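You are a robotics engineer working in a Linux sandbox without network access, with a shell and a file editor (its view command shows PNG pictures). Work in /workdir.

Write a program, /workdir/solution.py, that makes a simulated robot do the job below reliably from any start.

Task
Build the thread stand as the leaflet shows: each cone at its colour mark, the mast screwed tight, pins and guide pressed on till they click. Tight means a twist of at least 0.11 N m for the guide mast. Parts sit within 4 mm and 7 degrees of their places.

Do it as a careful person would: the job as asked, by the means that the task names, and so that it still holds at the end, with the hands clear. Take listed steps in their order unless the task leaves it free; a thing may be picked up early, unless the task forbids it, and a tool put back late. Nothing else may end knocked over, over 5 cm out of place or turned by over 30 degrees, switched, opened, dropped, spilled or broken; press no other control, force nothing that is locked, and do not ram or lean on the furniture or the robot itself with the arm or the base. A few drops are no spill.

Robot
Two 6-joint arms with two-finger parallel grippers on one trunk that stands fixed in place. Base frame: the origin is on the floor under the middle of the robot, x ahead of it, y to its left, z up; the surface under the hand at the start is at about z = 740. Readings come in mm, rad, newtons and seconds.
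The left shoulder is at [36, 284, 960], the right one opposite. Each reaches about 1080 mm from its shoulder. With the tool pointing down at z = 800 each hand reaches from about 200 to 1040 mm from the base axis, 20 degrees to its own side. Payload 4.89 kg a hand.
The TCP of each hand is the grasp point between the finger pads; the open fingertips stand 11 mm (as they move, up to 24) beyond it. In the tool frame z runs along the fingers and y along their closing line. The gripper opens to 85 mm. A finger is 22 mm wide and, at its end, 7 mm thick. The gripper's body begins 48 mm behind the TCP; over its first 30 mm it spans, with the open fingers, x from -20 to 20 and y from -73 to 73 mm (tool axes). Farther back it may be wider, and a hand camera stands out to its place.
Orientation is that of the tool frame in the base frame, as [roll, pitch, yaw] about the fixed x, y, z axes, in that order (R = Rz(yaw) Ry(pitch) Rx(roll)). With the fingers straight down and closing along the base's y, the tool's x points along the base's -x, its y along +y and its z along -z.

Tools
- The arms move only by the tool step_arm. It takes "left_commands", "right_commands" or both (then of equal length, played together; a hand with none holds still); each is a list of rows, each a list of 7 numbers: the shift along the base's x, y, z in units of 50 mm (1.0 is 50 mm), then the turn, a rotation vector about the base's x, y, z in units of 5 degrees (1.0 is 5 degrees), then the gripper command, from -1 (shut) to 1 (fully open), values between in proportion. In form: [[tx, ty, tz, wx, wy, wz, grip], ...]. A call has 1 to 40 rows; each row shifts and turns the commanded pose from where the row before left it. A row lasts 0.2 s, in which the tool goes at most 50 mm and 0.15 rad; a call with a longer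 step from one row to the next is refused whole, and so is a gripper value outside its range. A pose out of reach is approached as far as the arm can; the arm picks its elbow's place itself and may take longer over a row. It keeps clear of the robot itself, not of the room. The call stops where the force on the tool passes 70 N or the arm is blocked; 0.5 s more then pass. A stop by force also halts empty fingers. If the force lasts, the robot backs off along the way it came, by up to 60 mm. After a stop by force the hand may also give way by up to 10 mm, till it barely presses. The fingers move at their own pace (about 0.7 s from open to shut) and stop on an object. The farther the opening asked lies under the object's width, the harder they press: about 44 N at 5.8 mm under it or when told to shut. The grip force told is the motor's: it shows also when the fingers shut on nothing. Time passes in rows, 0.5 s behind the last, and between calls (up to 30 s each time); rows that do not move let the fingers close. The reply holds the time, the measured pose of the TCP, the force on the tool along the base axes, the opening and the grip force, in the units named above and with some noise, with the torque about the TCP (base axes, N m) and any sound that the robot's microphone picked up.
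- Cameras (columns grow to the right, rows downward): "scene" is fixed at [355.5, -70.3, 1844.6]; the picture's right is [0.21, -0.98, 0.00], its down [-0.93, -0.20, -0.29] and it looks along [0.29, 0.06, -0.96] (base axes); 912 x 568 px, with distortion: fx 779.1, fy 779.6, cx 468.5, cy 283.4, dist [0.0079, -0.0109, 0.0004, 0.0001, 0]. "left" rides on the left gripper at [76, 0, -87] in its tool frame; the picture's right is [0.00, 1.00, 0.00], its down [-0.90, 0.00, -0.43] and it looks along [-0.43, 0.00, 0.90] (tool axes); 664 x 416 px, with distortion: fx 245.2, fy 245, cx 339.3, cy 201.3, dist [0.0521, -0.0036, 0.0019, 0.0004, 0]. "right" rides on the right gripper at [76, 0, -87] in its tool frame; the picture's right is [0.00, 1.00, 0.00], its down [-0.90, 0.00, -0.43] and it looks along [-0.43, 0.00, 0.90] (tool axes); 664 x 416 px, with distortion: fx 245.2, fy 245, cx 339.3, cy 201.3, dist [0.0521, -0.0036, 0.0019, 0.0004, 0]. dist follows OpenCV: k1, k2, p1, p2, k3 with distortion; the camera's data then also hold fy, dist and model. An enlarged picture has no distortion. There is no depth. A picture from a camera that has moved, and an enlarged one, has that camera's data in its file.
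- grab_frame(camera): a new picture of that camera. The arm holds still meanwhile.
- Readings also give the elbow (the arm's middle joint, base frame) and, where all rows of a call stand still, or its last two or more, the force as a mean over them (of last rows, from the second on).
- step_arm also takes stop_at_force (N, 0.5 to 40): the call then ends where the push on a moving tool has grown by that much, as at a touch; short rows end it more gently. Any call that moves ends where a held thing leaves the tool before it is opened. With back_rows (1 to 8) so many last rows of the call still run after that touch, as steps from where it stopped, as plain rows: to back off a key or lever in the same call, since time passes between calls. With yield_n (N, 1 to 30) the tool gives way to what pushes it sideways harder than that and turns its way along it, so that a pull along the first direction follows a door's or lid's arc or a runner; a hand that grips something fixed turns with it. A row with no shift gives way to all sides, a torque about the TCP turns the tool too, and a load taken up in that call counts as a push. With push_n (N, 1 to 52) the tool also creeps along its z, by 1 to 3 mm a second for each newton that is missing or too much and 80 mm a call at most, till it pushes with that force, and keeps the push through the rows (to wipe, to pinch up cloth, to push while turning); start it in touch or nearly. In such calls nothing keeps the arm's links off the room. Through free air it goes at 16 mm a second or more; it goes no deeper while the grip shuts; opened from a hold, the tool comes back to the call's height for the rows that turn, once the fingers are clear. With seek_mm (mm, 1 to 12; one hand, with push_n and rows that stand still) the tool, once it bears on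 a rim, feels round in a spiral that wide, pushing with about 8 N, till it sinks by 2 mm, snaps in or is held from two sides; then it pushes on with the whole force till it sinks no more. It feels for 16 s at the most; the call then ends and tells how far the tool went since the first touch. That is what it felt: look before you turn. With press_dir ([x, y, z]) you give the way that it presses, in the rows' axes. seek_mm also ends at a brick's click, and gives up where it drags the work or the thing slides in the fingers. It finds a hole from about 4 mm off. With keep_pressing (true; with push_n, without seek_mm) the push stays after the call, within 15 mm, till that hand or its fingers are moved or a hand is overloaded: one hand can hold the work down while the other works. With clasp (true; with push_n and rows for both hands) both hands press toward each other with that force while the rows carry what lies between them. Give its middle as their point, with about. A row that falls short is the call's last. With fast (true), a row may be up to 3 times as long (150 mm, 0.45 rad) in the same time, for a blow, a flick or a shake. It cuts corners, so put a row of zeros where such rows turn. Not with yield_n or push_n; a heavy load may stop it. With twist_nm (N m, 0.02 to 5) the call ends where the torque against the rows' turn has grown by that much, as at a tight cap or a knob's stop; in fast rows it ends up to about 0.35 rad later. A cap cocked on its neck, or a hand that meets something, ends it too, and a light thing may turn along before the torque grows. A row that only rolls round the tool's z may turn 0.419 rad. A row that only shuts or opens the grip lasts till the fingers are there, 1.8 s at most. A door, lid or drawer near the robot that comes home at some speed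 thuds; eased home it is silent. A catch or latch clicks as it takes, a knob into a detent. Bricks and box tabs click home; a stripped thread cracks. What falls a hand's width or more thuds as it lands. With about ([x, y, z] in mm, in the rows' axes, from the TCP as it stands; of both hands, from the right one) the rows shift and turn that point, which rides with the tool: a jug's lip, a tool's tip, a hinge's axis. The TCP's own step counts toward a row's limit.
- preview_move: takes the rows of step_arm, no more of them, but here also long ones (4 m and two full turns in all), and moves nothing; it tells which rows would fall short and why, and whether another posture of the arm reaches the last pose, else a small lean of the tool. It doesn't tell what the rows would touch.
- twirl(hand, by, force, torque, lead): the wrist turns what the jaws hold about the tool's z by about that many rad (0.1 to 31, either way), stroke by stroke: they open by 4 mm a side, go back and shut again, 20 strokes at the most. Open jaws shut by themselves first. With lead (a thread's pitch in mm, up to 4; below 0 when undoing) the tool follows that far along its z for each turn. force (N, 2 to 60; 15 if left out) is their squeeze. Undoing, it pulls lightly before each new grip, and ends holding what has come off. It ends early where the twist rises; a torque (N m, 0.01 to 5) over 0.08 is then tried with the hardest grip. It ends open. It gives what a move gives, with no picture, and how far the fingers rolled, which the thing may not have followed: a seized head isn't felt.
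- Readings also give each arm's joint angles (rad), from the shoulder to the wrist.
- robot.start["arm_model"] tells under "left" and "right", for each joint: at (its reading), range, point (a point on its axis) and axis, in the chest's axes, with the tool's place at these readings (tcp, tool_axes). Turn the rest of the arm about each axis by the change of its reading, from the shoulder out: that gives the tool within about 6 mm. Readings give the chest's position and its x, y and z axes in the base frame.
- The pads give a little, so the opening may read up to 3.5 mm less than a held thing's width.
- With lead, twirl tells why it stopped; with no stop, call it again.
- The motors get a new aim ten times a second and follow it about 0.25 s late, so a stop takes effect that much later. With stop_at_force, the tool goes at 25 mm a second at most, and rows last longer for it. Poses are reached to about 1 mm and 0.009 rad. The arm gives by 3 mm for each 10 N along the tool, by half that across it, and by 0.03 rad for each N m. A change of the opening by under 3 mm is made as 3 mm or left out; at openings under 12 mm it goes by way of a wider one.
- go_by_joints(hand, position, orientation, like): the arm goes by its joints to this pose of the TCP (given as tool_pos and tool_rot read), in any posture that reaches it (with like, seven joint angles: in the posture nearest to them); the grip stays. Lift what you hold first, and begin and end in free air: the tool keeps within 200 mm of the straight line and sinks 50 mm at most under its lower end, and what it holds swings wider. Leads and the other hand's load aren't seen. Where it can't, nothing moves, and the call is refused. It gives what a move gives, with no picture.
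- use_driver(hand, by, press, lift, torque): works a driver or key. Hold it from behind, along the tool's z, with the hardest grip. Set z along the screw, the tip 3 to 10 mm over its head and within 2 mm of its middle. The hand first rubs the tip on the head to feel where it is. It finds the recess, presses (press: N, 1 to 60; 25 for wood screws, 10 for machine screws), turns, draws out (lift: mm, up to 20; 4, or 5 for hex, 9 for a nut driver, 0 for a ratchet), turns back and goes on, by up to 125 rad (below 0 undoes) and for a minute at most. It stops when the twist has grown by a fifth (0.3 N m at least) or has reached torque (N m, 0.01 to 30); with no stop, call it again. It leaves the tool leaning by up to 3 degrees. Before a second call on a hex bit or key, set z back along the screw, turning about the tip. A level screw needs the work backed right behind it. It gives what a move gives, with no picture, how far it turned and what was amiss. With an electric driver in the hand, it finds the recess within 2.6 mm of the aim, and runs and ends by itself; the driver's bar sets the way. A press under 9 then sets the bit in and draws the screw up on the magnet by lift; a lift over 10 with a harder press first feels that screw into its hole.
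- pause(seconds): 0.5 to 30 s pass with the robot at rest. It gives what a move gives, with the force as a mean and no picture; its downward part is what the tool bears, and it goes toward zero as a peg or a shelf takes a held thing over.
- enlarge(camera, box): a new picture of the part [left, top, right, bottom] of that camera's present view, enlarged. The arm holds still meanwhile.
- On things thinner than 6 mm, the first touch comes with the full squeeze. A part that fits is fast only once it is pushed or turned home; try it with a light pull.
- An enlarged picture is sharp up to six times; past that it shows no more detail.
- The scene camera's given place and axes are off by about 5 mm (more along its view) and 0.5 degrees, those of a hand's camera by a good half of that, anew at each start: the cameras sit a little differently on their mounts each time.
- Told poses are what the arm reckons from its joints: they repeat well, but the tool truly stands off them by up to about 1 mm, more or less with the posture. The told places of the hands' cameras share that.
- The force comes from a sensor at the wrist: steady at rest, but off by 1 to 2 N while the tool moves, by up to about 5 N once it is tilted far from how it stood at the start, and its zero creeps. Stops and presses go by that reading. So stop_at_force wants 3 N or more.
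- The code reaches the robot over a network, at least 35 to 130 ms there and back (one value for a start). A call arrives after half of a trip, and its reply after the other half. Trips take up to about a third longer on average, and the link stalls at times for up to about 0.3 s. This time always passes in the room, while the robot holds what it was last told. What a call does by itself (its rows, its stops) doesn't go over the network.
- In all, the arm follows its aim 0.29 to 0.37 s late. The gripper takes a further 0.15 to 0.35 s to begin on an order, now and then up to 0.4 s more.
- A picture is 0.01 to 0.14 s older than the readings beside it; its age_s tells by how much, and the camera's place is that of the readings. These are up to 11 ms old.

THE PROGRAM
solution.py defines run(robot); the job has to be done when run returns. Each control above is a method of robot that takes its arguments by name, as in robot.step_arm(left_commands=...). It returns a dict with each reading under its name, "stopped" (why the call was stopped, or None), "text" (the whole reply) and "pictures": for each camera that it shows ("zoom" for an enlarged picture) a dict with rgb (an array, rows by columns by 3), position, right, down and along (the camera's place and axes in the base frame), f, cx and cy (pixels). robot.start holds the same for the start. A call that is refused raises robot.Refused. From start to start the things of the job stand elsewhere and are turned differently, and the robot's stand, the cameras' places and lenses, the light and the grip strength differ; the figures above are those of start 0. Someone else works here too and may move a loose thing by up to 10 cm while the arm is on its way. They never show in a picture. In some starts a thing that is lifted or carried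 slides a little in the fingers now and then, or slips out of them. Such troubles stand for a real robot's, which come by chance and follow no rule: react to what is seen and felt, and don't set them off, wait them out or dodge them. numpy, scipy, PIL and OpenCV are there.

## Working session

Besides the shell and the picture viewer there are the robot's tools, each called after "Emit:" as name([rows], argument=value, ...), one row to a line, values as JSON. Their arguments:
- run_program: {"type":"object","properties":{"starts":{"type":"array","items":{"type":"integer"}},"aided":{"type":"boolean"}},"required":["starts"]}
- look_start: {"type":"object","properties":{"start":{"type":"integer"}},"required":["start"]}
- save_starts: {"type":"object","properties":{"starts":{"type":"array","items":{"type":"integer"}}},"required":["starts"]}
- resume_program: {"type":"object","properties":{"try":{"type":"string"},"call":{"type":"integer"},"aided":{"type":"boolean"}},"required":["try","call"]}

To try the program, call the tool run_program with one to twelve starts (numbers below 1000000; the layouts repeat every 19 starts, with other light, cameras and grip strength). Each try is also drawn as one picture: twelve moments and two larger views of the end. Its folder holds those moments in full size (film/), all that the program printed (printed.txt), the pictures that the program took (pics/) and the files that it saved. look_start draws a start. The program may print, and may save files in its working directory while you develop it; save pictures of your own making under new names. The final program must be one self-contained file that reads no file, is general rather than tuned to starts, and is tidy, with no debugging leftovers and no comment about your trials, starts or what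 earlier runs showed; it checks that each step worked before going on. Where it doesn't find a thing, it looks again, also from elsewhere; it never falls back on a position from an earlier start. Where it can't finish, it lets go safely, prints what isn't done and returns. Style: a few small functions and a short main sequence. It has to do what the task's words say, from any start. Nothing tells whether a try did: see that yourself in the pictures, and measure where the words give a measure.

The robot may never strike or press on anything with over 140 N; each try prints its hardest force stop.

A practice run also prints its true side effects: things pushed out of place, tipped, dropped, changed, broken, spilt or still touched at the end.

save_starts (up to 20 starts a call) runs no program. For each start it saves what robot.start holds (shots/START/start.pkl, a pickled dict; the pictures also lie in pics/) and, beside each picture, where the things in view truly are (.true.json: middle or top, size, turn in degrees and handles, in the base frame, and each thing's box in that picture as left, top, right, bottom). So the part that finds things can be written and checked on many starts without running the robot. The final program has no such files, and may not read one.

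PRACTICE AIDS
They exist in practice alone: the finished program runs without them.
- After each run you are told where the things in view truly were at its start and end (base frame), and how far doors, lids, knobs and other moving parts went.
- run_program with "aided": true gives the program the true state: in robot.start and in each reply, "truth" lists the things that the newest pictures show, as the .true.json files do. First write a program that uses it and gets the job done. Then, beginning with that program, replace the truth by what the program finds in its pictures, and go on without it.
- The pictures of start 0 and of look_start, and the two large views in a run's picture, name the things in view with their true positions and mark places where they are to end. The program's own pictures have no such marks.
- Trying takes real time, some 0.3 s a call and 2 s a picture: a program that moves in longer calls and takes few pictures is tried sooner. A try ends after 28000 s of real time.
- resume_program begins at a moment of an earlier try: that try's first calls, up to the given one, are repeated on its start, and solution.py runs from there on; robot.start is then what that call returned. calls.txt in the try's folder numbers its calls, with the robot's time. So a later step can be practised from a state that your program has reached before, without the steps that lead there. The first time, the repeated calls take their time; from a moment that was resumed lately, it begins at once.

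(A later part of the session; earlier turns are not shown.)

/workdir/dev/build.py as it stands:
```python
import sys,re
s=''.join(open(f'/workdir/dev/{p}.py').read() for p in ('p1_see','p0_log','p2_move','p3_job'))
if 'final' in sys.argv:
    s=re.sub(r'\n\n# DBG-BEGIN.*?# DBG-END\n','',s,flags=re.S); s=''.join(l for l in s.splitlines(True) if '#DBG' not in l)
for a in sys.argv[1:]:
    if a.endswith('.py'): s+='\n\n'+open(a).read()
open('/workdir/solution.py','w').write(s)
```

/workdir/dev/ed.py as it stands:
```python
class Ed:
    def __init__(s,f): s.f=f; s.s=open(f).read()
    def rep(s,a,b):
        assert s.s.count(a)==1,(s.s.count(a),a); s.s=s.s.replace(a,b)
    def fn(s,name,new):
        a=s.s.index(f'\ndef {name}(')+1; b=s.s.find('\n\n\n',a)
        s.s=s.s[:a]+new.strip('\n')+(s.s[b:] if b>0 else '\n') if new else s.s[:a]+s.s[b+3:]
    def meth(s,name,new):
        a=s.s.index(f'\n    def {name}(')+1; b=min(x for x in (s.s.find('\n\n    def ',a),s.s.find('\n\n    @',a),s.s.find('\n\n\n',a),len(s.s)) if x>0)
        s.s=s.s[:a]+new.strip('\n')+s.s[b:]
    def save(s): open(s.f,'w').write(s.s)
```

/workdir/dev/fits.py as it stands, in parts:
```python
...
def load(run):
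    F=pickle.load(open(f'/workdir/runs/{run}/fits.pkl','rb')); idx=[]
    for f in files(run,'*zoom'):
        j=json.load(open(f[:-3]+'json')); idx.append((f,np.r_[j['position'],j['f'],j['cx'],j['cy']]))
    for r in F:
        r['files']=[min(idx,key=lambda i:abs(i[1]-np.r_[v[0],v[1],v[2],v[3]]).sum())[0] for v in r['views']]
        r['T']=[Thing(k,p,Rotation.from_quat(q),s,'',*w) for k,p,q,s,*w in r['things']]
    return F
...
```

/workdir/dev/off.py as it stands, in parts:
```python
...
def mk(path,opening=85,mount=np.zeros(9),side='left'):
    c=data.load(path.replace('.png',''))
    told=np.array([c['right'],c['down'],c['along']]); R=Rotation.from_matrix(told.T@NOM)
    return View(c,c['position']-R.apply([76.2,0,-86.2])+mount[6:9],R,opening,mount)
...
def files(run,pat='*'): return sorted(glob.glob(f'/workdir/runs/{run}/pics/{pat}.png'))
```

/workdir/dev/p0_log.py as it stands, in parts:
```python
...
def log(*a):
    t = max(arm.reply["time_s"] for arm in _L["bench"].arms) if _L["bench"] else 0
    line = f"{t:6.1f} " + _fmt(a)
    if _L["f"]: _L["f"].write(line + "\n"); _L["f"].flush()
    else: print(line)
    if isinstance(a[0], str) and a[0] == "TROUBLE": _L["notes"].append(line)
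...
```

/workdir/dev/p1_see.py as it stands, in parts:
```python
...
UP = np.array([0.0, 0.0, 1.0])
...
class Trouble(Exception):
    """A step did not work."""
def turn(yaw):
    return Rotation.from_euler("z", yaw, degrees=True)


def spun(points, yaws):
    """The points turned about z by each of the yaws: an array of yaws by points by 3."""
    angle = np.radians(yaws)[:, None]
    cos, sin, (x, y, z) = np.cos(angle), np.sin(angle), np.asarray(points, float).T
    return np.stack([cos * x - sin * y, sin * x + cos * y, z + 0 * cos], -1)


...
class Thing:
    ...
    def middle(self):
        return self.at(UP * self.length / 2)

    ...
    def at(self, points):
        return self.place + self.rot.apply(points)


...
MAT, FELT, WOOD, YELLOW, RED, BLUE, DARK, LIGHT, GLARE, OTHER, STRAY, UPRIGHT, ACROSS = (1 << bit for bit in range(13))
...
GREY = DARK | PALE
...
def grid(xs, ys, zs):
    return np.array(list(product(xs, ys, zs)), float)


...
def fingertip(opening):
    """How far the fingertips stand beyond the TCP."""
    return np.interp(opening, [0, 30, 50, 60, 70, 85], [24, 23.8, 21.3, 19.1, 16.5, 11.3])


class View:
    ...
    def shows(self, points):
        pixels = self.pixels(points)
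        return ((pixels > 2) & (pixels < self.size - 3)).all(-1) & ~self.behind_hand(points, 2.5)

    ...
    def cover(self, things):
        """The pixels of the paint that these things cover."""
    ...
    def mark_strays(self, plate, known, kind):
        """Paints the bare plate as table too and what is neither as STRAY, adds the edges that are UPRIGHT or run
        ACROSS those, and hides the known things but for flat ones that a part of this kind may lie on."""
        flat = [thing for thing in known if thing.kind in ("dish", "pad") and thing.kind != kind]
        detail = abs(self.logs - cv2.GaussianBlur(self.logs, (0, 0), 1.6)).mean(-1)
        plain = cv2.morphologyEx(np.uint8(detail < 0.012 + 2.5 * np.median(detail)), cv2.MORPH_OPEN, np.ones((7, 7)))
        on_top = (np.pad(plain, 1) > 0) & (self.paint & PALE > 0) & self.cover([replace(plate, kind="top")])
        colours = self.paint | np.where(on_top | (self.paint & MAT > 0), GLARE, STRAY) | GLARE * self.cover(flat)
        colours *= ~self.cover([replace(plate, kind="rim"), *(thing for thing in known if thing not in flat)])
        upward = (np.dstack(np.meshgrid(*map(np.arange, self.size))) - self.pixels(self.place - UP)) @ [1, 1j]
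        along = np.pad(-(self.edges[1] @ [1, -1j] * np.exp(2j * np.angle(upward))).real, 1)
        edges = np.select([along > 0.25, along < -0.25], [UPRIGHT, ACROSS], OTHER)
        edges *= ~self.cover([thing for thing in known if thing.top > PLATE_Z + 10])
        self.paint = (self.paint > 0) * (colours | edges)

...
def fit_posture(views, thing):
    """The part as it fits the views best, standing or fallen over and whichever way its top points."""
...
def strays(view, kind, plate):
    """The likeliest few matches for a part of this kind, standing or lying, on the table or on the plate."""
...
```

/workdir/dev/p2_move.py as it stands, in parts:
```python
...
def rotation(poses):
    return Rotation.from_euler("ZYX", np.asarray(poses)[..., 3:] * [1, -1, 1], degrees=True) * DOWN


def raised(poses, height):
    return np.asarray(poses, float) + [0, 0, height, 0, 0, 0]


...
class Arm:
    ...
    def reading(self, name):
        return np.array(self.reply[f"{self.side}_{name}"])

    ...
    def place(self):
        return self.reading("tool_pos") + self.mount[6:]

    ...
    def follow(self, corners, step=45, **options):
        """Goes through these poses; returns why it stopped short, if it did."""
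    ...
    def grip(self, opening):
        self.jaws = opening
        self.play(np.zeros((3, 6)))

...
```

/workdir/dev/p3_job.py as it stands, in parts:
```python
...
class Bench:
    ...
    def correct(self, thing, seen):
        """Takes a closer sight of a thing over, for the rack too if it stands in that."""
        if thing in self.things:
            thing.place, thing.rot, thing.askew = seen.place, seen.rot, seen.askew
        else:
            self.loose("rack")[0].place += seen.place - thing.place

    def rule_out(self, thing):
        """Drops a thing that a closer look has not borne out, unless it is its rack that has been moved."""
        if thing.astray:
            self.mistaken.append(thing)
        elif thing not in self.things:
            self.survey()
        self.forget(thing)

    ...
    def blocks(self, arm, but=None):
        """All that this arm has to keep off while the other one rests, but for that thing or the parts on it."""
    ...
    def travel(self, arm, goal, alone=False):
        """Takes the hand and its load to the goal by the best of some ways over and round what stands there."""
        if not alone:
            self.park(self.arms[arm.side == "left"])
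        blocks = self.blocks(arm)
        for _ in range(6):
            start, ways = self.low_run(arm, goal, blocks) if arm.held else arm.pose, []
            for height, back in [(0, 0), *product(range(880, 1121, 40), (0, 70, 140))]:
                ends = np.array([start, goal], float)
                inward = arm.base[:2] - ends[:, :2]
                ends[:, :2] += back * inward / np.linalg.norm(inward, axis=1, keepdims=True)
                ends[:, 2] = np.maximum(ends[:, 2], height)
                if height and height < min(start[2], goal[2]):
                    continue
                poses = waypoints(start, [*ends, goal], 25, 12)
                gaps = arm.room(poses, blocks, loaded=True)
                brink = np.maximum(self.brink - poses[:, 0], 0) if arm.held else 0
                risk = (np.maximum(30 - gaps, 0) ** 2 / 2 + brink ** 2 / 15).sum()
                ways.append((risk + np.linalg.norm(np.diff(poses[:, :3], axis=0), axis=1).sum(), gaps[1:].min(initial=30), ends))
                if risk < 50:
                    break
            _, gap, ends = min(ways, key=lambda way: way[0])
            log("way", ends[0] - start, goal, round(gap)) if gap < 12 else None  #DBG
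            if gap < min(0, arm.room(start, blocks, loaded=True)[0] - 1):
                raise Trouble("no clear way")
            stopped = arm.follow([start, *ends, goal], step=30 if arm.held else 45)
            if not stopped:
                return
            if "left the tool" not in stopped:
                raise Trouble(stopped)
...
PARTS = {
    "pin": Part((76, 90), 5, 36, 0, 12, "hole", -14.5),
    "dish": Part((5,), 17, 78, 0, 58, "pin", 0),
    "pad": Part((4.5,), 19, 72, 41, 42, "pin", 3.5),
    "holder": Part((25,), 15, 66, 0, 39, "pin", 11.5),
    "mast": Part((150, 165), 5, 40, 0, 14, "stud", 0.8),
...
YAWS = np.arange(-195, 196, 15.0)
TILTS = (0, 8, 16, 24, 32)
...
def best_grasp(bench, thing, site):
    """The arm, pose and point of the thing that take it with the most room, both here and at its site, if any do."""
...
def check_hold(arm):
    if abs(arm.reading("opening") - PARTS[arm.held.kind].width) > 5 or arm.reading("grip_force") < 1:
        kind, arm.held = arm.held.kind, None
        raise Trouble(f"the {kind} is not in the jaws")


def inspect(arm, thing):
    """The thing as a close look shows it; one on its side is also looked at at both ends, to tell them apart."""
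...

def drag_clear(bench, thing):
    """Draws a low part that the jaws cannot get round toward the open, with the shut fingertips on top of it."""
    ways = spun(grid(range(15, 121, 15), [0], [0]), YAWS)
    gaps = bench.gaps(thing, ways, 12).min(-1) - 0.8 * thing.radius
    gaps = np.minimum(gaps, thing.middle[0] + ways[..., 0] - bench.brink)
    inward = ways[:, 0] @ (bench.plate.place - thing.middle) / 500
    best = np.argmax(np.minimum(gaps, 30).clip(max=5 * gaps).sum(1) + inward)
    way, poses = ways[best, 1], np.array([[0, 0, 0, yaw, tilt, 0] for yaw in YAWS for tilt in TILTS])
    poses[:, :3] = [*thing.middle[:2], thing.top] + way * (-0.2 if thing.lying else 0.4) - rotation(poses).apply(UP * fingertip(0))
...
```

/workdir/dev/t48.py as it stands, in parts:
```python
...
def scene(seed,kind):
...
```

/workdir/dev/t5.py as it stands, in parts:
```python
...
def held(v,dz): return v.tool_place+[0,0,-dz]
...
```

```bash
cd /workdir; awk '$1>241 && $1<283' runs/030_start333/log.txt | grep -v "stray\|postures" | cut -c1-230; echo; awk '$1>1043 && $1<1060' runs/030_start330/log.txt | grep -v "stray\|postures" | cut -c1-230;  echo; awk '$1>543 && $1<560' runs/030_start331/log.txt | cut -c1-230
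```

```text
 242.6   truth mast [-3.1 13.1 1.0] tilt 91 yaw -158.0
 242.6   truth mast [-2.8 3.7 1.0] tilt 91 yaw -158.0
 242.6 seen [888.1 30.1 751.5] [-0.1 12.0 0.0] 0.7 0.6
 242.6 grasp mast left [854.7 116.8 766.8 111.1 -36.5  0.0] 32
 244.9   truth mast [-1.9 1.6 1.0] tilt 91 yaw -158.0
 244.9   truth mast [-2.1 1.4 1.0] tilt 91 yaw -158.0
 244.9 seen [888.3 29.8 751.5] [0.2 -0.3 0.0] -0.1 0.59
 251.1   truth mast [-2.3 1.8 1.0] tilt 91 yaw -158.0
 251.1 low [0.6 -0.5 -0.5 0.1 0.0 0.3] [-0.9 1.1 0.0] 0.62
 255.5   reply left None stopped in row 1 (left hand): the held thing left the tool; the commanded pose is now the measured one [855.2 116.1 821.2 111.0 -36.5  0.3] [-0.2 -0.8 -1.5] 0.0 27.6
 255.5 TROUBLE the mast is not in the jaws
 264.0 plate [(([0.5, 0.3, 0.0]), 0.95), (([0.5, 0.1, 0.0]), 0.96), (([0.5, -0.1, 0.0]), 0.95)]
 266.9   truth mast [-2.9 5.2 1.0] tilt 91 yaw -169.0
 266.9   truth mast [22.6 -92.7  1.0] tilt 91 yaw -169.0
 266.9 new mast [834.0 15.4 751.5] 0.64
 266.9 grasp mast left [831.1 75.5 767.0 -77.7 16.0  0.0] -19
 271.0   truth mast [-0.6 0.1 1.0] tilt 91 yaw -169.0
 271.0   truth mast [-1.7 4.3 1.0] tilt 91 yaw -169.0
 271.0 seen [834.4  8.8 751.5] [0.5 -6.6 0.0] -0.9 0.71
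 277.3   truth mast [-1.5 6.4 1.0] tilt 91 yaw -168.0
 277.3 low [-0.4 -0.3 -0.7 -0.1 -0.0 -0.1] [1.6 2.6 0.0] 0.45
 281.8 TROUBLE the mast is not in the jaws

1044.3   truth cone [-1.9 11.9 13.5] tilt 80 yaw -164.0
1044.3   truth cone [1.7 1.8 13.5] tilt 80 yaw -164.0
1044.3 seen [626.4 -319.9 768.8] [0.8 9.8 0.0] 3.9 0.34
1044.3 grasp cone left [621.9 -272.2 777.0  95.4  0.0  0.0] 8
1047.3   truth cone [1.0 2.3 13.5] tilt 80 yaw -164.0
1047.3 seen [626.3 -319.2 768.8] [-0.1 0.7 0.0] 0.0 0.51
1052.7   truth cone [1.1 1.6 13.5] tilt 80 yaw -164.0
1052.7 low [-0.1 -0.4 -0.2 0.1 0.4 -0.2] [0.2 3.2 0.0] 0.13
1057.8 TROUBLE the cone is not in the jaws

 546.6   truth cone [-2.4 2.4 0.8] tilt 0 yaw 91.0
 546.6 seen [876.0 -479.5 740.0] [-0.5 -6.0 0.0] 0.0 0.77
 550.8   truth cone [-0.4 0.9 0.8] tilt 0 yaw 91.0
 550.8 low [-0.2 -0.0 -0.5 0.1 0.1 0.1] [0.1 -0.7 0.0] 0.65
 556.8   reply right None stopped in row 5 (right hand): the held thing left the tool; the commanded pose is now the measured one [827.2 -476.3 990.8  0.1  8.7  -0.2] [-1.5 1.1 0.0] 20.0 2.1
 556.8 harness the cone is not in the jaws
 558.6   truth cone [-1.4 3.4 0.8] tilt 0 yaw 91.0
 558.6   postures [0.65]
 558.6 stray cone [869.0 -488.0 795.0] 1.0 -> False [867.3 -484.9 795.0] 0 0.65 red 73.0
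 558.6 new cone red [867.3 -484.9 740.0] 0.65
 558.6 grasp cone right [865.7 -484.9 837.9  0.0  8.0  0.0] 38
```

```bash
cd /workdir/dev; cat > e6.py <<'E'
from ed import Ed
e=Ed('p1_see.py')
e.rep('''        """Paints the bare plate as table too and what is neither as STRAY, adds the edges that are UPRIGHT or run
        ACROSS those, and hides the known things but for flat ones that a part of this kind may lie on."""
        flat = [thing for thing in known if thing.kind in ("dish", "pad") and thing.kind != kind]
''','''        """Paints the bare plate and rack as table too and all else as STRAY, adds the edges that are UPRIGHT or run
        ACROSS those, and hides the known things but for low ones that a part of this kind may lie on."""
        flat = [thing for thing in known if thing.kind in ("dish", "pad") and thing.kind != kind]
        racks = [thing for thing in known if thing.kind == "rack"]
''')
e.rep('''        colours = self.paint | np.where(on_top | (self.paint & MAT > 0), GLARE, STRAY) | GLARE * self.cover(flat)
        colours *= ~self.cover([replace(plate, kind="rim"), *(thing for thing in known if thing not in flat)])
''','''        bare = on_top | (self.paint & MAT > 0) | self.cover(racks) & (self.paint & GREY == 0)
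        colours = self.paint | np.where(bare, GLARE, STRAY) | GLARE * self.cover(flat)
        colours *= ~self.cover([replace(plate, kind="rim"), *(thing for thing in known if thing not in flat + racks)])
''')
e.save()
e=Ed('p3_job.py')
e.rep('''    if abs(arm.reading("opening") - PARTS[arm.held.kind].width) > 5 or arm.reading("grip_force") < 1:
''','''    excess = arm.reading("opening") - PARTS[arm.held.kind].width
    if not -5 <= excess <= (12 if arm.load.sideways else 5) or arm.reading("grip_force") < 1:
''')
e.fn('drag_clear','''
def best_drag(bench, thing):
    """The arm, the pose that has its shut fingertips on top of the thing, and the way from there toward the open."""
    ways = spun(grid(range(15, 121, 15), [0], [0]), YAWS)
    gaps = bench.gaps(thing, ways, 12).min(-1) - 0.8 * thing.radius
    gaps = np.minimum(gaps, thing.middle[0] + ways[..., 0] - bench.brink)
    inward = ways[:, 0] @ (bench.plate.place - thing.middle) / 500
    best, options = np.argmax(np.minimum(gaps, 30).clip(max=5 * gaps).sum(1) + inward), []
    way, poses = ways[best, 1], np.array([[0, 0, 0, yaw, tilt, 0] for yaw in YAWS for tilt in TILTS])
    costs = 0.25 * poses[:, 4] + 0.015 * abs(poses[:, 3]) + 5 * abs(np.sin(np.radians(poses[:, 3] - YAWS[best])))
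    for arm, share in product(bench.arms, (0.5, 0.3, 0.7, 0.15, 0.85)[:5 if thing.sideways else 1]):
        spot = [*thing.at(UP * share * thing.length)[:2], thing.top] + way * (-0.2 if thing.lying else 0.4)
        poses[:, :3] = spot - rotation(poses).apply(UP * fingertip(0))
        room = np.min([arm.room(poses + np.r_[shift, 0, 0, 0], bench.blocks(arm, thing), opening)
                       for shift, opening in ((0 * UP, 0), (way, 0), (90 * UP, PARTS[thing.kind].wide))], 0)
        merits = np.where(room < 1, -200, np.minimum(room, 10)) - costs - 30 * abs(share - 0.5)
        options.append((merits.max(), arm, poses[merits.argmax()].copy()))
    merit, arm, pose = max(options, key=lambda option: option[0])
    if merit < -150 or thing.top > thing.floor + 60:
        if thing.astray:
            bench.rule_out(thing)
        raise Trouble(f"no arm can get at the {thing.kind}")
    return arm, pose, way


def drag_clear(bench, thing):
    """Draws a low part that the jaws cannot get round toward the open."""
    arm, pose, way = best_drag(bench, thing)
    arm.jaws = PARTS[thing.kind].wide
    bench.travel(arm, raised(pose, 90))
    seen = inspect(arm, thing)
    log("drag", arm.side, pose, way, seen.middle - thing.middle, round(seen.score, 2))  #DBG
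    if seen.score < 0.3:
        return bench.rule_out(thing)
    arm.grip(0)
    arm.follow([raised(pose + np.r_[seen.middle - thing.middle, 0, 0, 0], 20)], step=10, stop_at_force=8)
    arm.shift(UP * -30, step=2, stop_at_force=5)
    arm.shift(UP * -2)
    log("   touch", arm.place - pose[:3], arm.reading("ft_force"))  #DBG
    arm.shift(way, step=3, stop_at_force=20)
    log("   dragged", arm.place - pose[:3], arm.reading("ft_force"))  #DBG
    arm.shift(UP * 60, step=15)
    bench.correct(thing, replace(seen, place=seen.place + way * (0.5 if seen.lying else 1)))
''')
e.save()
E
python3 e6.py; python3 build.py; cat > t49.py <<'E'
import sys; sys.path.insert(0,'/workdir/dev'); sys.argv=sys.argv[:1]
from fits import *
LAY=pickle.load(open('/workdir/dev/lay.pkl','rb'))
run='030_start330'; p=np.array([840,240,773.]); n=330%19
P=Thing('plate',np.array([*data.MID[n],740.])); known=[Thing(k,q,turn(y),1,c) for k,q,y,c in LAY[n] if k!='rack']+[Thing('rack',np.array([808.5,220,740]),turn(-81))]
for f in [f for f in files(run,'*') if 'zoom' not in f and 'scene' not in f]:
    v=mk(f)
    if 250<int(f.split('/')[-1].split('_')[0])<430 and v.place[2]>1080 and v.shows(p[None]).all():
        v.mark_strays(P,known,'mast'); S=[t for t in strays(v,'mast',P) if t.lying]
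        print(f[-14:],v.place.round(),[(np.int32(t.middle-p).tolist(),round(float(t.score),2),round(fit_posture([v],t).score,2)) for t in S])
E
python3 t49.py
cat > t50.py <<'E'
from t48 import *
def trial2(seed):
    os.makedirs(f'/tmp/mk{os.getpid()}',exist_ok=True); os.chdir(f'/tmp/mk{os.getpid()}')
    kind=['pin','mast'][seed%2]; b,t,site,how=scene(seed,kind); b.things.append(t)
    if S.best_grasp(b,t,site): return kind,how,'grasp'
    try: S.best_drag(b,t); return kind,how,'drag'
    except S.Trouble: return kind,how,'none'
print(sorted(collections.Counter(Pool(2).map(trial2,range(400))).items()))
E
python3 t50.py
```

```text
s/297_left.png [ 780.  264. 1098.] [([-1, -3, -24], 1.0, 0.57), ([46, -7, -24], 0.34, 0.34)]
s/301_left.png [ 631.  264. 1098.] [([13, -4, -24], 0.94, 0.45), ([-221, -117, -24], 0.44, 0.17), ([-182, -260, -3], 0.42, 0.24), ([-194, -331, -3], 0.34, 0.34)]
s/309_left.png [ 500.  265. 1098.] [([32, -4, -24], 0.39, 0.33), ([-217, -117, -24], 0.34, 0.17), ([-187, -355, -3], 0.59, 0.2), ([-181, -301, -3], 0.5, 0.25)]
s/336_left.png [ 793.  228. 1099.] [([2, 0, -24], 1.0, 0.53), ([52, -6, -24], 0.34, 0.25)]
s/340_left.png [ 642.  229. 1098.] [([13, 0, -24], 0.48, 0.44), ([-217, -82, -24], 0.34, 0.16)]
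s/357_left.png [ 552. -124. 1097.] [([17, 28, -24], 0.54, 0.47), ([-235, -326, -3], 0.5, 0.36)]
s/416_left.png [ 502.  263. 1099.] [([39, -6, -24], 0.42, 0.35), ([-218, -117, -24], 0.39, 0.2), ([-187, -353, -3], 0.55, 0.23), ([-179, -301, -3], 0.5, 0.27)]
s/429_left.png [ 631.  265. 1099.] [([14, -3, -24], 1.0, 0.47), ([-219, -117, -24], 0.39, 0.17), ([-199, -299, -3], 0.51, 0.18), ([-178, -259, -3], 0.42, 0.25)]
[(('mast', 'free', 'drag'), 2), (('mast', 'free', 'grasp'), 34), (('mast', 'propped', 'drag'), 33), (('mast', 'propped', 'grasp'), 108), (('mast', 'propped', 'none'), 1), (('mast', 'rolled', 'drag'), 3), (('mast', 'rolled', 'grasp'), 19), (('pin', 'free', 'grasp'), 96), (('pin', 'propped', 'drag'), 6), (('pin', 'propped', 'grasp'), 67), (('pin', 'propped', 'none'), 1), (('pin', 'rolled', 'drag'), 3), (('pin', 'rolled', 'grasp'), 27)]
```

```bash
cd /workdir/dev; python3 - <<'E'
from ed import Ed
e=Ed('p3_job.py')
e.rep('''    arm.follow([raised(pose + np.r_[seen.middle - thing.middle, 0, 0, 0], 20)], step=10, stop_at_force=8)
    arm.shift(UP * -30, step=2, stop_at_force=5)
''','''    arm.follow([raised(pose + np.r_[seen.middle - thing.middle, 0, 0, 0], 45)], step=10, stop_at_force=8)
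    arm.shift(UP * -55, step=2, stop_at_force=5)
''')
e.save()
E
python3 build.py; for s in 14 30 45; do echo "# $s"; python3 t22.py 1 pin,holder,mast,cone $s | cut -c1-170 | head -14; done
```

```text
# 14
-0.00 45.00 -0.00]
  56.9 grasp mast right [617.00 -35.00 895.00  0.00  0.00  0.00] 40
  59.5 seen [617.00 -35.00 740.00] [0.00 0.00 0.00] 0.0 1.0
  63.0 low [0.00 0.00 0.00 0.00 -0.00 0.00] [0.00 0.00 0.00] 1.0
  66.2 way [0.00 0.00 50.00 0.00 0.00 0.00] [838.00 -35.00 946.00  0.00 -0.00  0.00] -6
  66.2 TROUBLE no clear way
  76.8 set mast [585.00 -67.00 730.00] [-0.00 0.00 1.00] [585.00 -67.00 885.00 -0.00 -0.00  0.00]
  79.4 grasp mast right [585.00 -67.00 895.00  0.00  0.00  0.00] 40
  80.2 seen [585.00 -67.00 740.00] [0.00 0.00 0.00] 0.0 1.0
  83.7 low [0.00 0.00 0.00 0.00 -0.00 0.00] [0.00 0.00 0.00] 1.0
  86.9 way [0.00 0.00 50.00 0.00 0.00 0.00] [838.00 -35.00 946.00  0.00 -0.00  0.00] -4
  86.9 TROUBLE no clear way
  97.9 set mast [617.00 -99.00 730.00] [-0.00 0.00 1.00] [617.00 -99.00 885.00  0.00 -0.00  0.00]
 100.5 grasp mast right [616.30 -99.00 894.95  0.00  8.00  0.00] 37
# 30
 38
  33.5 seen [617.00 -67.00 740.00] [0.00 0.00 0.00] 0.0 1.0
  37.1 low [0.00 0.00 0.00 0.00 -0.00 0.00] [0.00 0.00 0.00] 1.0
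  40.3 way [0.00 0.00 50.05 0.00 0.00 0.00] [837.30 -35.00 945.95  0.00  8.00  0.00] -5
  40.3 TROUBLE no clear way
  50.9 set mast [585.00 -67.00 730.00] [0.00 0.00 1.00] [584.30 -67.00 884.95  0.00  8.00  0.00]
  53.5 grasp mast left [584.30 -67.00 894.95  0.00  8.00  0.00] 36
  54.3 seen [585.00 -67.00 740.00] [0.00 0.00 0.00] 0.0 1.0
  57.8 low [0.00 0.00 0.00 -0.00 -0.00 0.00] [0.00 0.00 0.00] 1.0
  61.0 way [0.00 0.00 50.05 0.00 0.00 0.00] [837.30 -35.00 945.95  0.00  8.00  0.00] -4
  61.0 TROUBLE no clear way
  71.6 set mast [585.00 -99.00 730.00] [0.00 0.00 1.00] [584.30 -99.00 884.95  0.00  8.00  0.00]
  74.2 grasp mast left [584.30 -99.00 894.95  0.00  8.00  0.00] 35
  75.0 seen [585.00 -99.00 740.00] [0.00 0.00 0.00] 0.0 1.0
# 45
308.6   dragged [0.00 30.00 -12.00] [0.00 0.00 0.00]
 310.0 grasp holder right [961.72  60.57 767.13 -141.71 -51.00  0.00] -189
 310.8 drag left [968.33 84.09 801.93 -60.00 24.00  0.00] [0.00 -30.00  0.00] [0.00 0.00 0.00] 1.0
 321.4   touch [0.00  0.00 -12.00] [0.00 0.00 0.00]
 324.0   dragged [0.00 -30.00 -12.00] [0.00 0.00 0.00]
 325.4 grasp holder right [961.72  45.57 767.13 -141.71 -51.00  0.00] -190
 326.2 drag left [968.33 57.09 801.93 -60.00 24.00  0.00] [0.00 30.00 0.00] [0.00 0.00 0.00] 1.0
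 336.8   touch [0.00  0.00 -12.00] [0.00 0.00 0.00]
 339.4   dragged [0.00 30.00 -12.00] [0.00 0.00 0.00]
 340.8 grasp holder left [961.72  60.57 767.13 -141.71 -51.00  0.00] -184
 341.6 drag left [968.33 84.09 801.93 -60.00 24.00  0.00] [0.00 -30.00  0.00] [0.00 0.00 0.00] 1.0
 352.2   touch [0.00  0.00 -12.00] [0.00 0.00 0.00]
 354.8   dragged [0.00 -30.00 -12.00] [0.00 0.00 0.00]
 356.2 grasp holder left [961.72  45.57 767.13 -141.71 -51.00  0.00] -186
```

```bash
cd /workdir/dev; python3 - <<'E'
from ed import Ed
e=Ed('p3_job.py')
e.rep("*product(range(880, 1121, 40), (0, 70, 140))]:","*product(range(880, 1121, 20 if self.setbacks else 40), (0, 70, 140))]:")
e.rep("_, gap, ends = min(ways, key=lambda way: way[0])","_, gap, ends = min(ways, key=lambda way: (min(way[1], 0) < 0, way[0]))")
e.rep("(min(way[1], 0) < 0, way[0])","(way[1] < 0, way[0])")
e.save()
E
python3 build.py; python3 t22.py 240 pin,mast,holder,mast,cone,mast | cut -c1-400; python3 mock.py 1 12
```

```text
Counter({('mast', 'ok', 2): 86, ('mast', 'ok', 3): 33, ('cone', 'ok', 2): 28, ('holder', 'ok', 3): 23, ('pin', 'ok', 3): 22, ('pin', 'ok', 2): 17, ('holder', 'ok', 2): 14, ('cone', 'ok', 3): 10, ('cone', 'the red cone is not to be found', 24): 1, ('pin', 'ok', 4): 1, ('holder', 'ok', 8): 1, ('mast', 'ok', 5): 1, ('cone', 'ok', 8): 1, ('holder', 'ok', 5): 1, ('holder', 'the next holder is not to be
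cone the red cone is not  ('-49', '-49', '-49', '-49') 12 [166.0, -116.0, 0.0] -4 ['the red cone is not to be found'] 52
pin ok ('-45', '16', '-45', '0') 12 [84.0, -287.0, 0.0] 78 [] 72
holder ok ('-51', '-51', '-51', '-51') 9 [-88.0, 72.0, 0.0] -75 [] 80
mast ok ('-46', '-46', '16', '-46') 4 [-72.0, -39.0, 0.0] 92 [] 119
cone ok ('-49', '-49', '-49', '-49') 12 [160.0, -67.0, 0.0] 159 [] 166
holder ok ('-51', '-51', '16', '-51') 8 [195.0, 93.0, 0.0] 104 [] 182
holder the next holder is n ('-51', '-51', '-51', '-51') 12 [181.0, -172.0, 0.0] -70 ['the next holder is not to be found'] 194

1 sim 444 calls 215 cpu 3 ['4', '4'] pinL0:39 pinL0:39 pinL16:34 disL16:35 disL0:40 disL0:38 padL0:39 padL0:40 padL0:39 holL0:39 holR8:35 holR0:40 masL8:35 conR0:37 conR8:36 conR0:39 guiR8:34
    ['mast left [0.00 0.00 0.00] [0.00 0.00 0.00] 1.0']

12 sim 445 calls 214 cpu 3 ['4', '4'] pinL0:39 pinL0:38 pinL24:33 disL0:39 disL0:39 disL0:39 padL0:40 padL0:40 padL0:40 holL0:40 holR24:31 holR8:34 masL8:35 conL32:31 conR16:32 conR8:37 guiR32:31
    ['mast left [0.00 0.00 0.00] [0.00 0.00 0.00] 1.0', 'way [-65.91 -23.58 107.46  0.00  0.00  0.00] [833.68 72.68 971.04 15.00 16.00 -0.00] 5']
```

```bash
cd /workdir/dev; python3 build.py x9.py
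```

```text
(no output)
```

Emit:
run_program(starts=[330,331,332,333], aided=true)

```text
start 330: the program ran to its end; ended at 833 s after 444 calls; force stops 0; side effects: none; picture: runs/031_start330/film.png
truly, at the start (base frame, mm): spool dish middle [640.0, 225.0, 745.0], turned 35.0 degrees; felt pad middle [758.0, 377.0, 744.0], turned 73.0 degrees; cone holder middle [495.0, -208.0, 760.0], turned 28.0 degrees; yellow thread cone middle [826.0, -348.0, 795.0], turned 2.0 degrees; spool dish middle [620.0, 133.0, 745.0], turned 73.0 degrees; felt pad middle [487.0, -29.0, 744.0], turned 96.0 degrees; cone holder middle [644.0, -402.0, 760.0], turned -26.0 degrees; red thread cone middle [903.0, -462.0, 795.0], turned -20.0 degrees; spool dish middle [505.0, 366.0, 745.0], turned 114.0 degrees; felt pad middle [481.0, 84.0, 744.0], turned 69.0 degrees; cone holder middle [663.0, -274.0, 760.0], turned 109.0 degrees; blue thread cone middle [734.0, -369.0, 795.0], turned 7.0 degrees; spool pin middle [797.0, 294.0, 798.0], turned -81.0 degrees; spool pin middle [804.0, 247.0, 798.0], turned -81.0 degrees; spool pin middle [811.0, 199.0, 798.0], turned -81.0 degrees; guide mast middle [820.0, 146.0, 841.0], turned -81.0 degrees
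truly, at the end (base frame, mm): spool dish middle [640.0, 225.0, 745.0], turned 35.0 degrees; felt pad middle [758.0, 377.0, 744.0], turned 73.0 degrees; cone holder middle [495.0, -208.0, 760.0], turned 28.0 degrees; yellow thread cone middle [826.0, -348.0, 795.0], turned 2.0 degrees; spool dish middle [618.0, 134.0, 745.0], turned 73.0 degrees; felt pad middle [487.0, -29.0, 744.0], turned 96.0 degrees; cone holder middle [644.0, -402.0, 760.0], turned -26.0 degrees; red thread cone middle [654.0, -86.0, 816.0], turned 134.0 degrees; spool dish middle [505.0, 366.0, 745.0], turned 114.0 degrees; felt pad middle [481.0, 84.0, 744.0], turned 69.0 degrees; blue thread cone middle [734.0, -369.0, 795.0], turned 7.0 degrees; spool pin middle [655.0, 10.0, 800.0], turned -21.0 degrees; spool pin middle [655.0, -85.0, 800.0], turned 124.0 degrees; spool pin middle [655.0, -180.0, 799.0], turned -169.0 degrees; guide mast middle [727.0, -85.0, 856.0], turned -12.0 degrees; thread guide middle [504.0, -408.0, 753.0], turned -87.0 degrees

start 331: the program ran to its end; ended at 4620 s after 4572 calls; force stops 0; side effects: none; picture: runs/031_start331/film.png
truly, at the start (base frame, mm): spool dish middle [730.0, 297.0, 745.0], turned -46.0 degrees; felt pad middle [631.0, 286.0, 744.0], turned -82.0 degrees; cone holder middle [842.0, -134.0, 760.0], turned -7.0 degrees; yellow thread cone middle [788.0, -424.0, 795.0], turned 93.0 degrees; spool dish middle [865.0, -57.0, 745.0], turned 164.0 degrees; felt pad middle [638.0, 419.0, 744.0], turned 133.0 degrees; cone holder middle [714.0, -330.0, 760.0], turned -77.0 degrees; red thread cone middle [878.0, -476.0, 795.0], turned 91.0 degrees; spool dish middle [854.0, 396.0, 745.0], turned -59.0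 degrees; felt pad middle [668.0, 107.0, 744.0], turned 86.0 degrees; cone holder middle [882.0, -209.0, 760.0], turned 98.0 degrees; blue thread cone middle [856.0, -292.0, 795.0], turned -102.0 degrees; spool pin middle [827.0, 256.0, 798.0], turned -88.0 degrees; spool pin middle [829.0, 208.0, 798.0], turned -88.0 degrees; spool pin middle [831.0, 160.0, 798.0], turned -88.0 degrees; guide mast middle [833.0, 106.0, 841.0], turned -88.0 degrees
truly, at the end (base frame, mm): spool dish middle [733.0, 296.0, 745.0], turned -46.0 degrees; felt pad middle [631.0, 286.0, 744.0], turned -82.0 degrees; yellow thread cone middle [788.0, -424.0, 795.0], turned 93.0 degrees; spool dish middle [883.0, -16.0, 745.0], turned 156.0 degrees; felt pad middle [638.0, 419.0, 744.0], turned 133.0 degrees; cone holder middle [714.0, -330.0, 760.0], turned -77.0 degrees; red thread cone middle [704.0, -86.0, 816.0], turned 45.0 degrees; spool dish middle [854.0, 396.0, 745.0], turned -59.0 degrees; felt pad middle [660.0, 160.0, 744.0], turned 75.0 degrees; cone holder middle [882.0, -209.0, 760.0], turned 98.0 degrees; blue thread cone middle [856.0, -292.0, 795.0], turned -102.0 degrees; spool pin middle [705.0, 10.0, 799.0], turned -28.0 degrees; spool pin middle [830.0, -114.0, 758.0], turned 122.0 degrees; spool pin middle [705.0, -85.0, 800.0], turned 3.0 degrees; guide mast middle [777.0, -85.0, 856.0], turned -47.0 degrees; thread guide middle [561.0, -291.0, 753.0], turned -98.0 degrees
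 303.0 TROUBLE the next pin is not to be found
 387.4 TROUBLE no arm can get at the pin
 585.2 TROUBLE the next pin is not to be found
 652.8 TROUBLE the pin is not in the jaws
 813.5 TROUBLE the next pin is not to be found
1027.4 TROUBLE the next pin is not to be found
1050.4 TROUBLE the pin is not in the jaws
1656.5 TROUBLE the next pin is not to be found

start 332: the program ran to its end; ended at 1008 s after 568 calls; force stops 0; side effects: none; picture: runs/031_start332/film.png
truly, at the start (base frame, mm): spool dish middle [868.0, -31.0, 745.0], turned 167.0 degrees; felt pad middle [623.0, 62.0, 744.0], turned 22.0 degrees; cone holder middle [742.0, -344.0, 760.0], turned -55.0 degrees; yellow thread cone middle [858.0, -391.0, 795.0], turned -117.0 degrees; spool dish middle [758.0, 309.0, 745.0], turned -93.0 degrees; felt pad middle [574.0, -49.0, 744.0], turned 121.0 degrees; cone holder middle [570.0, -169.0, 760.0], turned -6.0 degrees; red thread cone middle [941.0, -519.0, 795.0], turned 67.0 degrees; spool dish middle [601.0, 160.0, 745.0], turned -178.0 degrees; felt pad middle [642.0, 365.0, 744.0], turned 70.0 degrees; cone holder middle [820.0, -473.0, 760.0], turned -104.0 degrees; blue thread cone middle [855.0, -272.0, 795.0], turned 83.0 degrees; spool pin middle [823.0, 234.0, 798.0], turned -91.0 degrees; spool pin middle [822.0, 186.0, 798.0], turned -91.0 degrees; spool pin middle [821.0, 138.0, 798.0], turned -91.0 degrees; guide mast middle [820.0, 84.0, 841.0], turned -91.0 degrees
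truly, at the end (base frame, mm): spool dish middle [868.0, -31.0, 745.0], turned 167.0 degrees; felt pad middle [621.0, 63.0, 744.0], turned 22.0 degrees; cone holder middle [742.0, -344.0, 760.0], turned -55.0 degrees; yellow thread cone middle [858.0, -391.0, 795.0], turned -117.0 degrees; spool dish middle [758.0, 309.0, 745.0], turned -93.0 degrees; felt pad middle [574.0, -49.0, 744.0], turned 121.0 degrees; red thread cone middle [703.0, -135.0, 816.0], turned -105.0 degrees; spool dish middle [601.0, 160.0, 745.0], turned -178.0 degrees; felt pad middle [642.0, 365.0, 744.0], turned 70.0 degrees; cone holder middle [820.0, -473.0, 760.0], turned -104.0 degrees; blue thread cone middle [855.0, -272.0, 795.0], turned 83.0 degrees; spool pin middle [706.0, -40.0, 799.0], turned -16.0 degrees; spool pin middle [706.0, -135.0, 799.0], turned -35.0 degrees; spool pin middle [705.0, -230.0, 800.0], turned 170.0 degrees; guide mast middle [778.0, -135.0, 856.0], turned -59.0 degrees; thread guide middle [590.0, -433.0, 753.0], turned 61.0 degrees
 415.1 TROUBLE the pin is not at its place

start 333: the program ran to its end; ended at 891 s after 494 calls; force stops 0; side effects: none; picture: runs/031_start333/film.png
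truly, at the start (base frame, mm): spool dish middle [563.0, -21.0, 745.0], turned 40.0 degrees; felt pad middle [573.0, 81.0, 744.0], turned 171.0 degrees; cone holder middle [586.0, -482.0, 760.0], turned -99.0 degrees; yellow thread cone middle [785.0, -349.0, 795.0], turned -94.0 degrees; spool dish middle [558.0, 418.0, 745.0], turned -136.0 degrees; felt pad middle [751.0, 469.0, 744.0], turned -102.0 degrees; cone holder middle [765.0, -452.0, 760.0], turned -24.0 degrees; red thread cone middle [853.0, -447.0, 795.0], turned -80.0 degrees; spool dish middle [743.0, 289.0, 745.0], turned 98.0 degrees; felt pad middle [510.0, 209.0, 744.0], turned 118.0 degrees; cone holder middle [830.0, -262.0, 760.0], turned 71.0 degrees; blue thread cone middle [735.0, -212.0, 795.0], turned -89.0 degrees; spool pin middle [867.0, 408.0, 798.0], turned -97.0 degrees; spool pin middle [861.0, 360.0, 798.0], turned -97.0 degrees; spool pin middle [856.0, 313.0, 798.0], turned -97.0 degrees; guide mast middle [850.0, 259.0, 841.0], turned -97.0 degrees
truly, at the end (base frame, mm): spool dish middle [560.0, -20.0, 745.0], turned 39.0 degrees; felt pad middle [573.0, 81.0, 744.0], turned 171.0 degrees; cone holder middle [586.0, -482.0, 760.0], turned -99.0 degrees; yellow thread cone middle [747.0, -275.0, 795.0], turned -94.0 degrees; spool dish middle [558.0, 418.0, 745.0], turned -136.0 degrees; felt pad middle [751.0, 469.0, 744.0], turned -102.0 degrees; cone holder middle [765.0, -452.0, 760.0], turned -24.0 degrees; red thread cone middle [704.0, 15.0, 816.0], turned -40.0 degrees; spool dish middle [753.0, 306.0, 745.0], turned 106.0 degrees; felt pad middle [510.0, 209.0, 744.0], turned 118.0 degrees; blue thread cone middle [735.0, -212.0, 795.0], turned -89.0 degrees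; spool pin middle [706.0, 110.0, 800.0], turned -22.0 degrees; spool pin middle [705.0, 15.0, 799.0], turned 144.0 degrees; spool pin middle [705.0, -80.0, 799.0], turned -33.0 degrees; guide mast middle [777.0, 15.0, 856.0], turned -80.0 degrees; thread guide middle [587.0, -296.0, 753.0], turned 70.0 degrees
```

```bash
cd /workdir; for s in 330 331 332 333; do echo "## $s"; grep -h "TROUBLE\|DROPPED\|harness\|drag\| set " runs/031_start$s/log.txt | cut -c1-110; done
```

```text
## 330
 110.7 DROPPED topple pin [741.9 109.2 745.6] -102
 157.9 set pin [727.2 85.5 746.1] [-0.3 0.9 0.0] [711.8 127.7 767.5 110.0 15.8 -0.3]
 197.3 set pin [710.6 135.8 741.1] [0.0 0.0 1.0] [690.9 136.4 806.7  0.2 44.8 -0.7]
 250.8 DROPPED topple pin [804.8 -13.3 745.6] 141
 283.4 set pin [728.0 86.4 746.1] [-0.3 0.9 -0.0] [717.8 114.5 765.2 -70.1 -0.0  0.1]
 322.7 set pin [710.0 136.3 741.1] [-0.0 -0.0 1.0] [689.7 136.0 805.9  0.1 45.2  0.2]
 413.9 DROPPED topple mast [936.9 205.1 748.6] -191
 447.7 set mast [678.0 303.6 752.1] [-0.3 0.9 -0.0] [658.7 356.3 766.2 -69.8 -0.5 -0.3]
 484.4 set mast [645.8 391.7 740.3] [0.0 0.0 1.0] [629.1 392.0 832.4  0.2 45.1 -0.3]
 689.2 DROPPED topple cone [738.0 -307.2 759.4] 117
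 754.3 set cone [600.4 -331.2 768.6] [-0.3 0.9 -0.1] [583.4 -283.1 777.0 -70.5  0.1  -0.1]
 795.7 set cone [516.3 -118.9 740.9] [0.0 0.0 1.0] [507.0 -118.6 817.7  0.4  55.2  -0.5]
## 331
 112.7 DROPPED topple pin [871.4 -115.4 745.6] 195
 303.0 TROUBLE the next pin is not to be found
 387.4 TROUBLE no arm can get at the pin
 487.1 drag left [817.4 -68.2 776.0 60.0  0.0  0.0] [15.0 26.0 0.0] [-2.4 5.7 0.0] 0.34
 501.9   dragged [12.2 31.4 -11.0] [0.0 -1.7 2.3]
 505.5 drag left [822.5 -49.5 776.0 60.0  0.0  0.0] [15.0 26.0 0.0] [1.3 -2.8 0.0] 0.16
 547.5 drag left [664.5 70.1 776.0 -60.0  0.0  0.0] [-15.0 26.0  0.0] [2.3 3.6 0.0] 0.41
 563.1   dragged [-11.7 29.7 -4.3] [1.2 -2.7 4.0]
 567.7 drag left [655.3 65.2 776.0  0.0  0.0  0.0] [-7.8 29.0 0.0] [-0.9 6.3 0.0] 0.44
 583.7   dragged [-8.5 33.4 -10.9] [0.9 -4.2 3.3]
 585.2 TROUBLE the next pin is not to be found
 596.3 drag left [650.5 86.0 776.0 -75.0  0.0  0.0] [-7.8 29.0 0.0] [2.2 -2.3 0.0] 0.34
 612.7   dragged [-5.1 25.0 -11.0] [1.6 -4.0 4.6]
 616.6 drag left [648.8 98.2 776.0 -75.0  0.0  0.0] [-7.8 29.0 0.0] [3.4 -4.6 0.0] 0.32
 632.9   dragged [-3.7 23.5 -11.0] [1.9 -3.9 4.5]
 652.8 TROUBLE the pin is not in the jaws
 712.9 drag right [854.0 -95.0 776.0 75.0  0.0  0.0] [7.8 29.0 0.0] [-9.5 4.2 0.0] 0.36
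 728.6   dragged [-1.0 32.8 -1.9] [-0.2 -1.8 5.0]
 731.8 drag right [836.4 -93.5 776.0 75.0  0.0  0.0] [7.8 29.0 0.0] [-1.0 14.4 0.0] 0.38
 747.7   dragged [7.7 42.3 -11.7] [0.2 -1.6 2.6]
 751.3 drag right [839.3 -64.6 776.0 75.0  0.0  0.0] [7.8 29.0 0.0] [-1.4 -1.2 0.0] 0.31
 767.1   dragged [6.4 26.9 -11.8] [-0.6 -1.3 3.0]
 771.0 drag right [841.8 -51.3 776.0 75.0  0.0  0.0] [7.8 29.0 0.0] [-9.4 5.2 0.0] 0.23
 813.5 TROUBLE the next pin is not to be found
1027.4 TROUBLE the next pin is not to be found
1050.4 TROUBLE the pin is not in the jaws
1451.7 harness the next pin is not to be found
1656.5 TROUBLE the next pin is not to be found
1749.0 TROUBLE no arm can get at the pin
1953.0 TROUBLE the next pin is not to be found
2129.3 TROUBLE the next pin is not to be found
2272.7 TROUBLE no arm can get at the pin
2420.9 TROUBLE the next pin is not to be found
2445.9 TROUBLE the pin is not in the jaws
2545.7 TROUBLE the pin is not in the jaws
2756.0 TROUBLE the next pin is not to be found
2879.0 TROUBLE the pin is not between the jaws
3086.2 TROUBLE no arm can get at the pin
3324.9 TROUBLE the pin is not in the jaws
3500.0 TROUBLE the next pin is not to be found
3720.6 TROUBLE the pin is not in the jaws
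3720.6 TROUBLE GAVE UP the pin cannot be fitted
3850.4 DROPPED topple mast [993.4 236.5 748.6] -156
3903.7 set mast [790.1 334.9 751.6] [-0.3 0.9 -0.0] [759.8 418.8 765.5 109.8  0.2 -0.1]
3944.0 set mast [758.3 424.4 739.8] [-0.0 -0.0 1.0] [741.5 424.1 832.0 -0.1 45.1  0.3]
4149.8 DROPPED topple cone [747.6 105.0 759.4] -59
4252.2 TROUBLE the red cone is not to be found
4355.1 TROUBLE the red cone is not to be found
4454.7 TROUBLE the red cone is not to be found
4500.1 drag left [807.4 55.5 817.5 -60.0  0.0  0.0] [15.0 -26.0  0.0] [0.4 0.8 0.0] 0.34
4512.0   dragged [14.9 -24.8 24.8] [0.7 0.9 -0.8]
4540.1 set cone [585.0 53.5 769.7] [-0.3 0.9 -0.1] [554.4 135.6 774.0 110.5 15.6 -0.3]
4582.1 set cone [566.5  7.9 740.8] [0.0 -0.0 1.0] [559.5  7.5 820.6  0.1 35.0  0.3]
## 332
 125.5 DROPPED topple pin [715.5 67.7 745.6] -65
 140.3 drag left [791.3 38.4 776.0 -60.0  0.0  0.0] [-21.2 21.2  0.0] [-0.4 1.6 0.0] 0.57
 155.6   dragged [-20.5 22.0  0.5] [1.2 -3.4 3.1]
 189.4 set pin [712.0 138.0 746.4] [-0.3 0.9 -0.0] [707.1 151.4 765.6 110.0  0.0 -0.1]
 228.9 set pin [693.7 187.4 740.3] [0.0 0.0 1.0] [673.9 187.3 805.0  0.5 45.1 -0.1]
 288.2 DROPPED topple pin [766.8 54.4 745.6] -116
 325.7 set pin [711.8 74.0 746.3] [-0.4 0.9 0.0] [706.3 88.9 768.0 -70.5 15.9  0.5]
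 364.6 set pin [695.2 122.5 740.5] [-0.0 0.0 1.0] [675.0 123.0 805.7  0.3 45.0 -0.6]
 415.1 TROUBLE the pin is not at its place
 455.1 set pin [584.5 -243.5 746.1] [-0.3 -0.9 -0.0] [562.8 -302.5 765.8 -110.1  0.5  0.2]
 493.2 set pin [567.0 -292.4 741.9] [-0.0 -0.0 1.0] [546.9 -292.6 807.6  -0.5  44.9  0.4]
 577.3 DROPPED topple mast [574.0 -337.0 748.6] 45
 620.9 set mast [599.0 -319.0 752.0] [-0.3 0.9 -0.0] [568.5 -236.1 766.3 110.2  0.3  0.1]
 659.3 set mast [566.4 -229.4 740.3] [0.0 -0.0 1.0] [549.7 -229.9 832.6  0.1  44.9  0.4]
 862.2 DROPPED topple cone [927.6 178.1 759.4] -176
 925.8 set cone [713.5 167.5 768.8] [-0.3 0.9 -0.1] [698.1 209.6 776.8 -69.9  0.1 -0.1]
 965.0 set cone [696.1 218.2 740.4] [-0.0 -0.0 1.0] [687.8 217.9 818.1  0.0 45.3  0.3]
## 333
 109.7 harness the pin is not in the jaws
 146.0 set pin [585.3 -198.3 746.1] [-0.3 0.9 -0.0] [579.9 -183.2 767.1 -70.2  16.2  -0.1]
 183.2 set pin [567.6 -148.6 740.6] [-0.0 0.0 1.0] [548.2 -148.8 805.7  0.1  44.9  0.2]
 234.6 DROPPED topple pin [595.4 133.8 745.6] 8
 274.4 set pin [617.9 186.0 746.0] [-0.3 0.9 -0.0] [589.3 263.0 767.1 -69.6 16.1 -0.0]
 318.6 set pin [599.5 235.5 741.5] [0.0 0.0 1.0] [580.6 235.5 807.1  0.4 44.7 -0.1]
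 411.7 DROPPED topple mast [692.5 352.4 748.6] -8
 447.2 set mast [696.2 337.7 751.7] [-0.3 0.9 -0.0] [665.3 422.8 766.6 109.9 15.8  0.2]
 485.2 set mast [663.8 428.8 740.3] [-0.0 -0.0 1.0] [646.6 428.9 830.7  0.0 45.4 -0.1]
 693.9 DROPPED topple cone [601.4 170.6 759.4] -30
 761.6 drag left [664.5 150.2 817.5 90.0  0.0  0.0] [0.0 30.0 0.0] [6.0 -8.5 0.0] 0.35
 776.6   dragged [6.8 21.3 13.7] [2.1 0.4 3.0]
 780.3 drag left [670.4 156.6 817.5 90.0  0.0  0.0] [0.0 30.0 0.0] [-8.2 6.2 0.0] 0.14
 814.6 set cone [649.8 214.5 768.8] [-0.3 0.9 -0.1] [625.1 282.0 776.0 110.1 -0.1  0.2]
 853.1 set cone [631.9 267.9 740.7] [-0.0 -0.0 1.0] [623.4 267.9 819.4 -0.1 45.4 -0.0]
```

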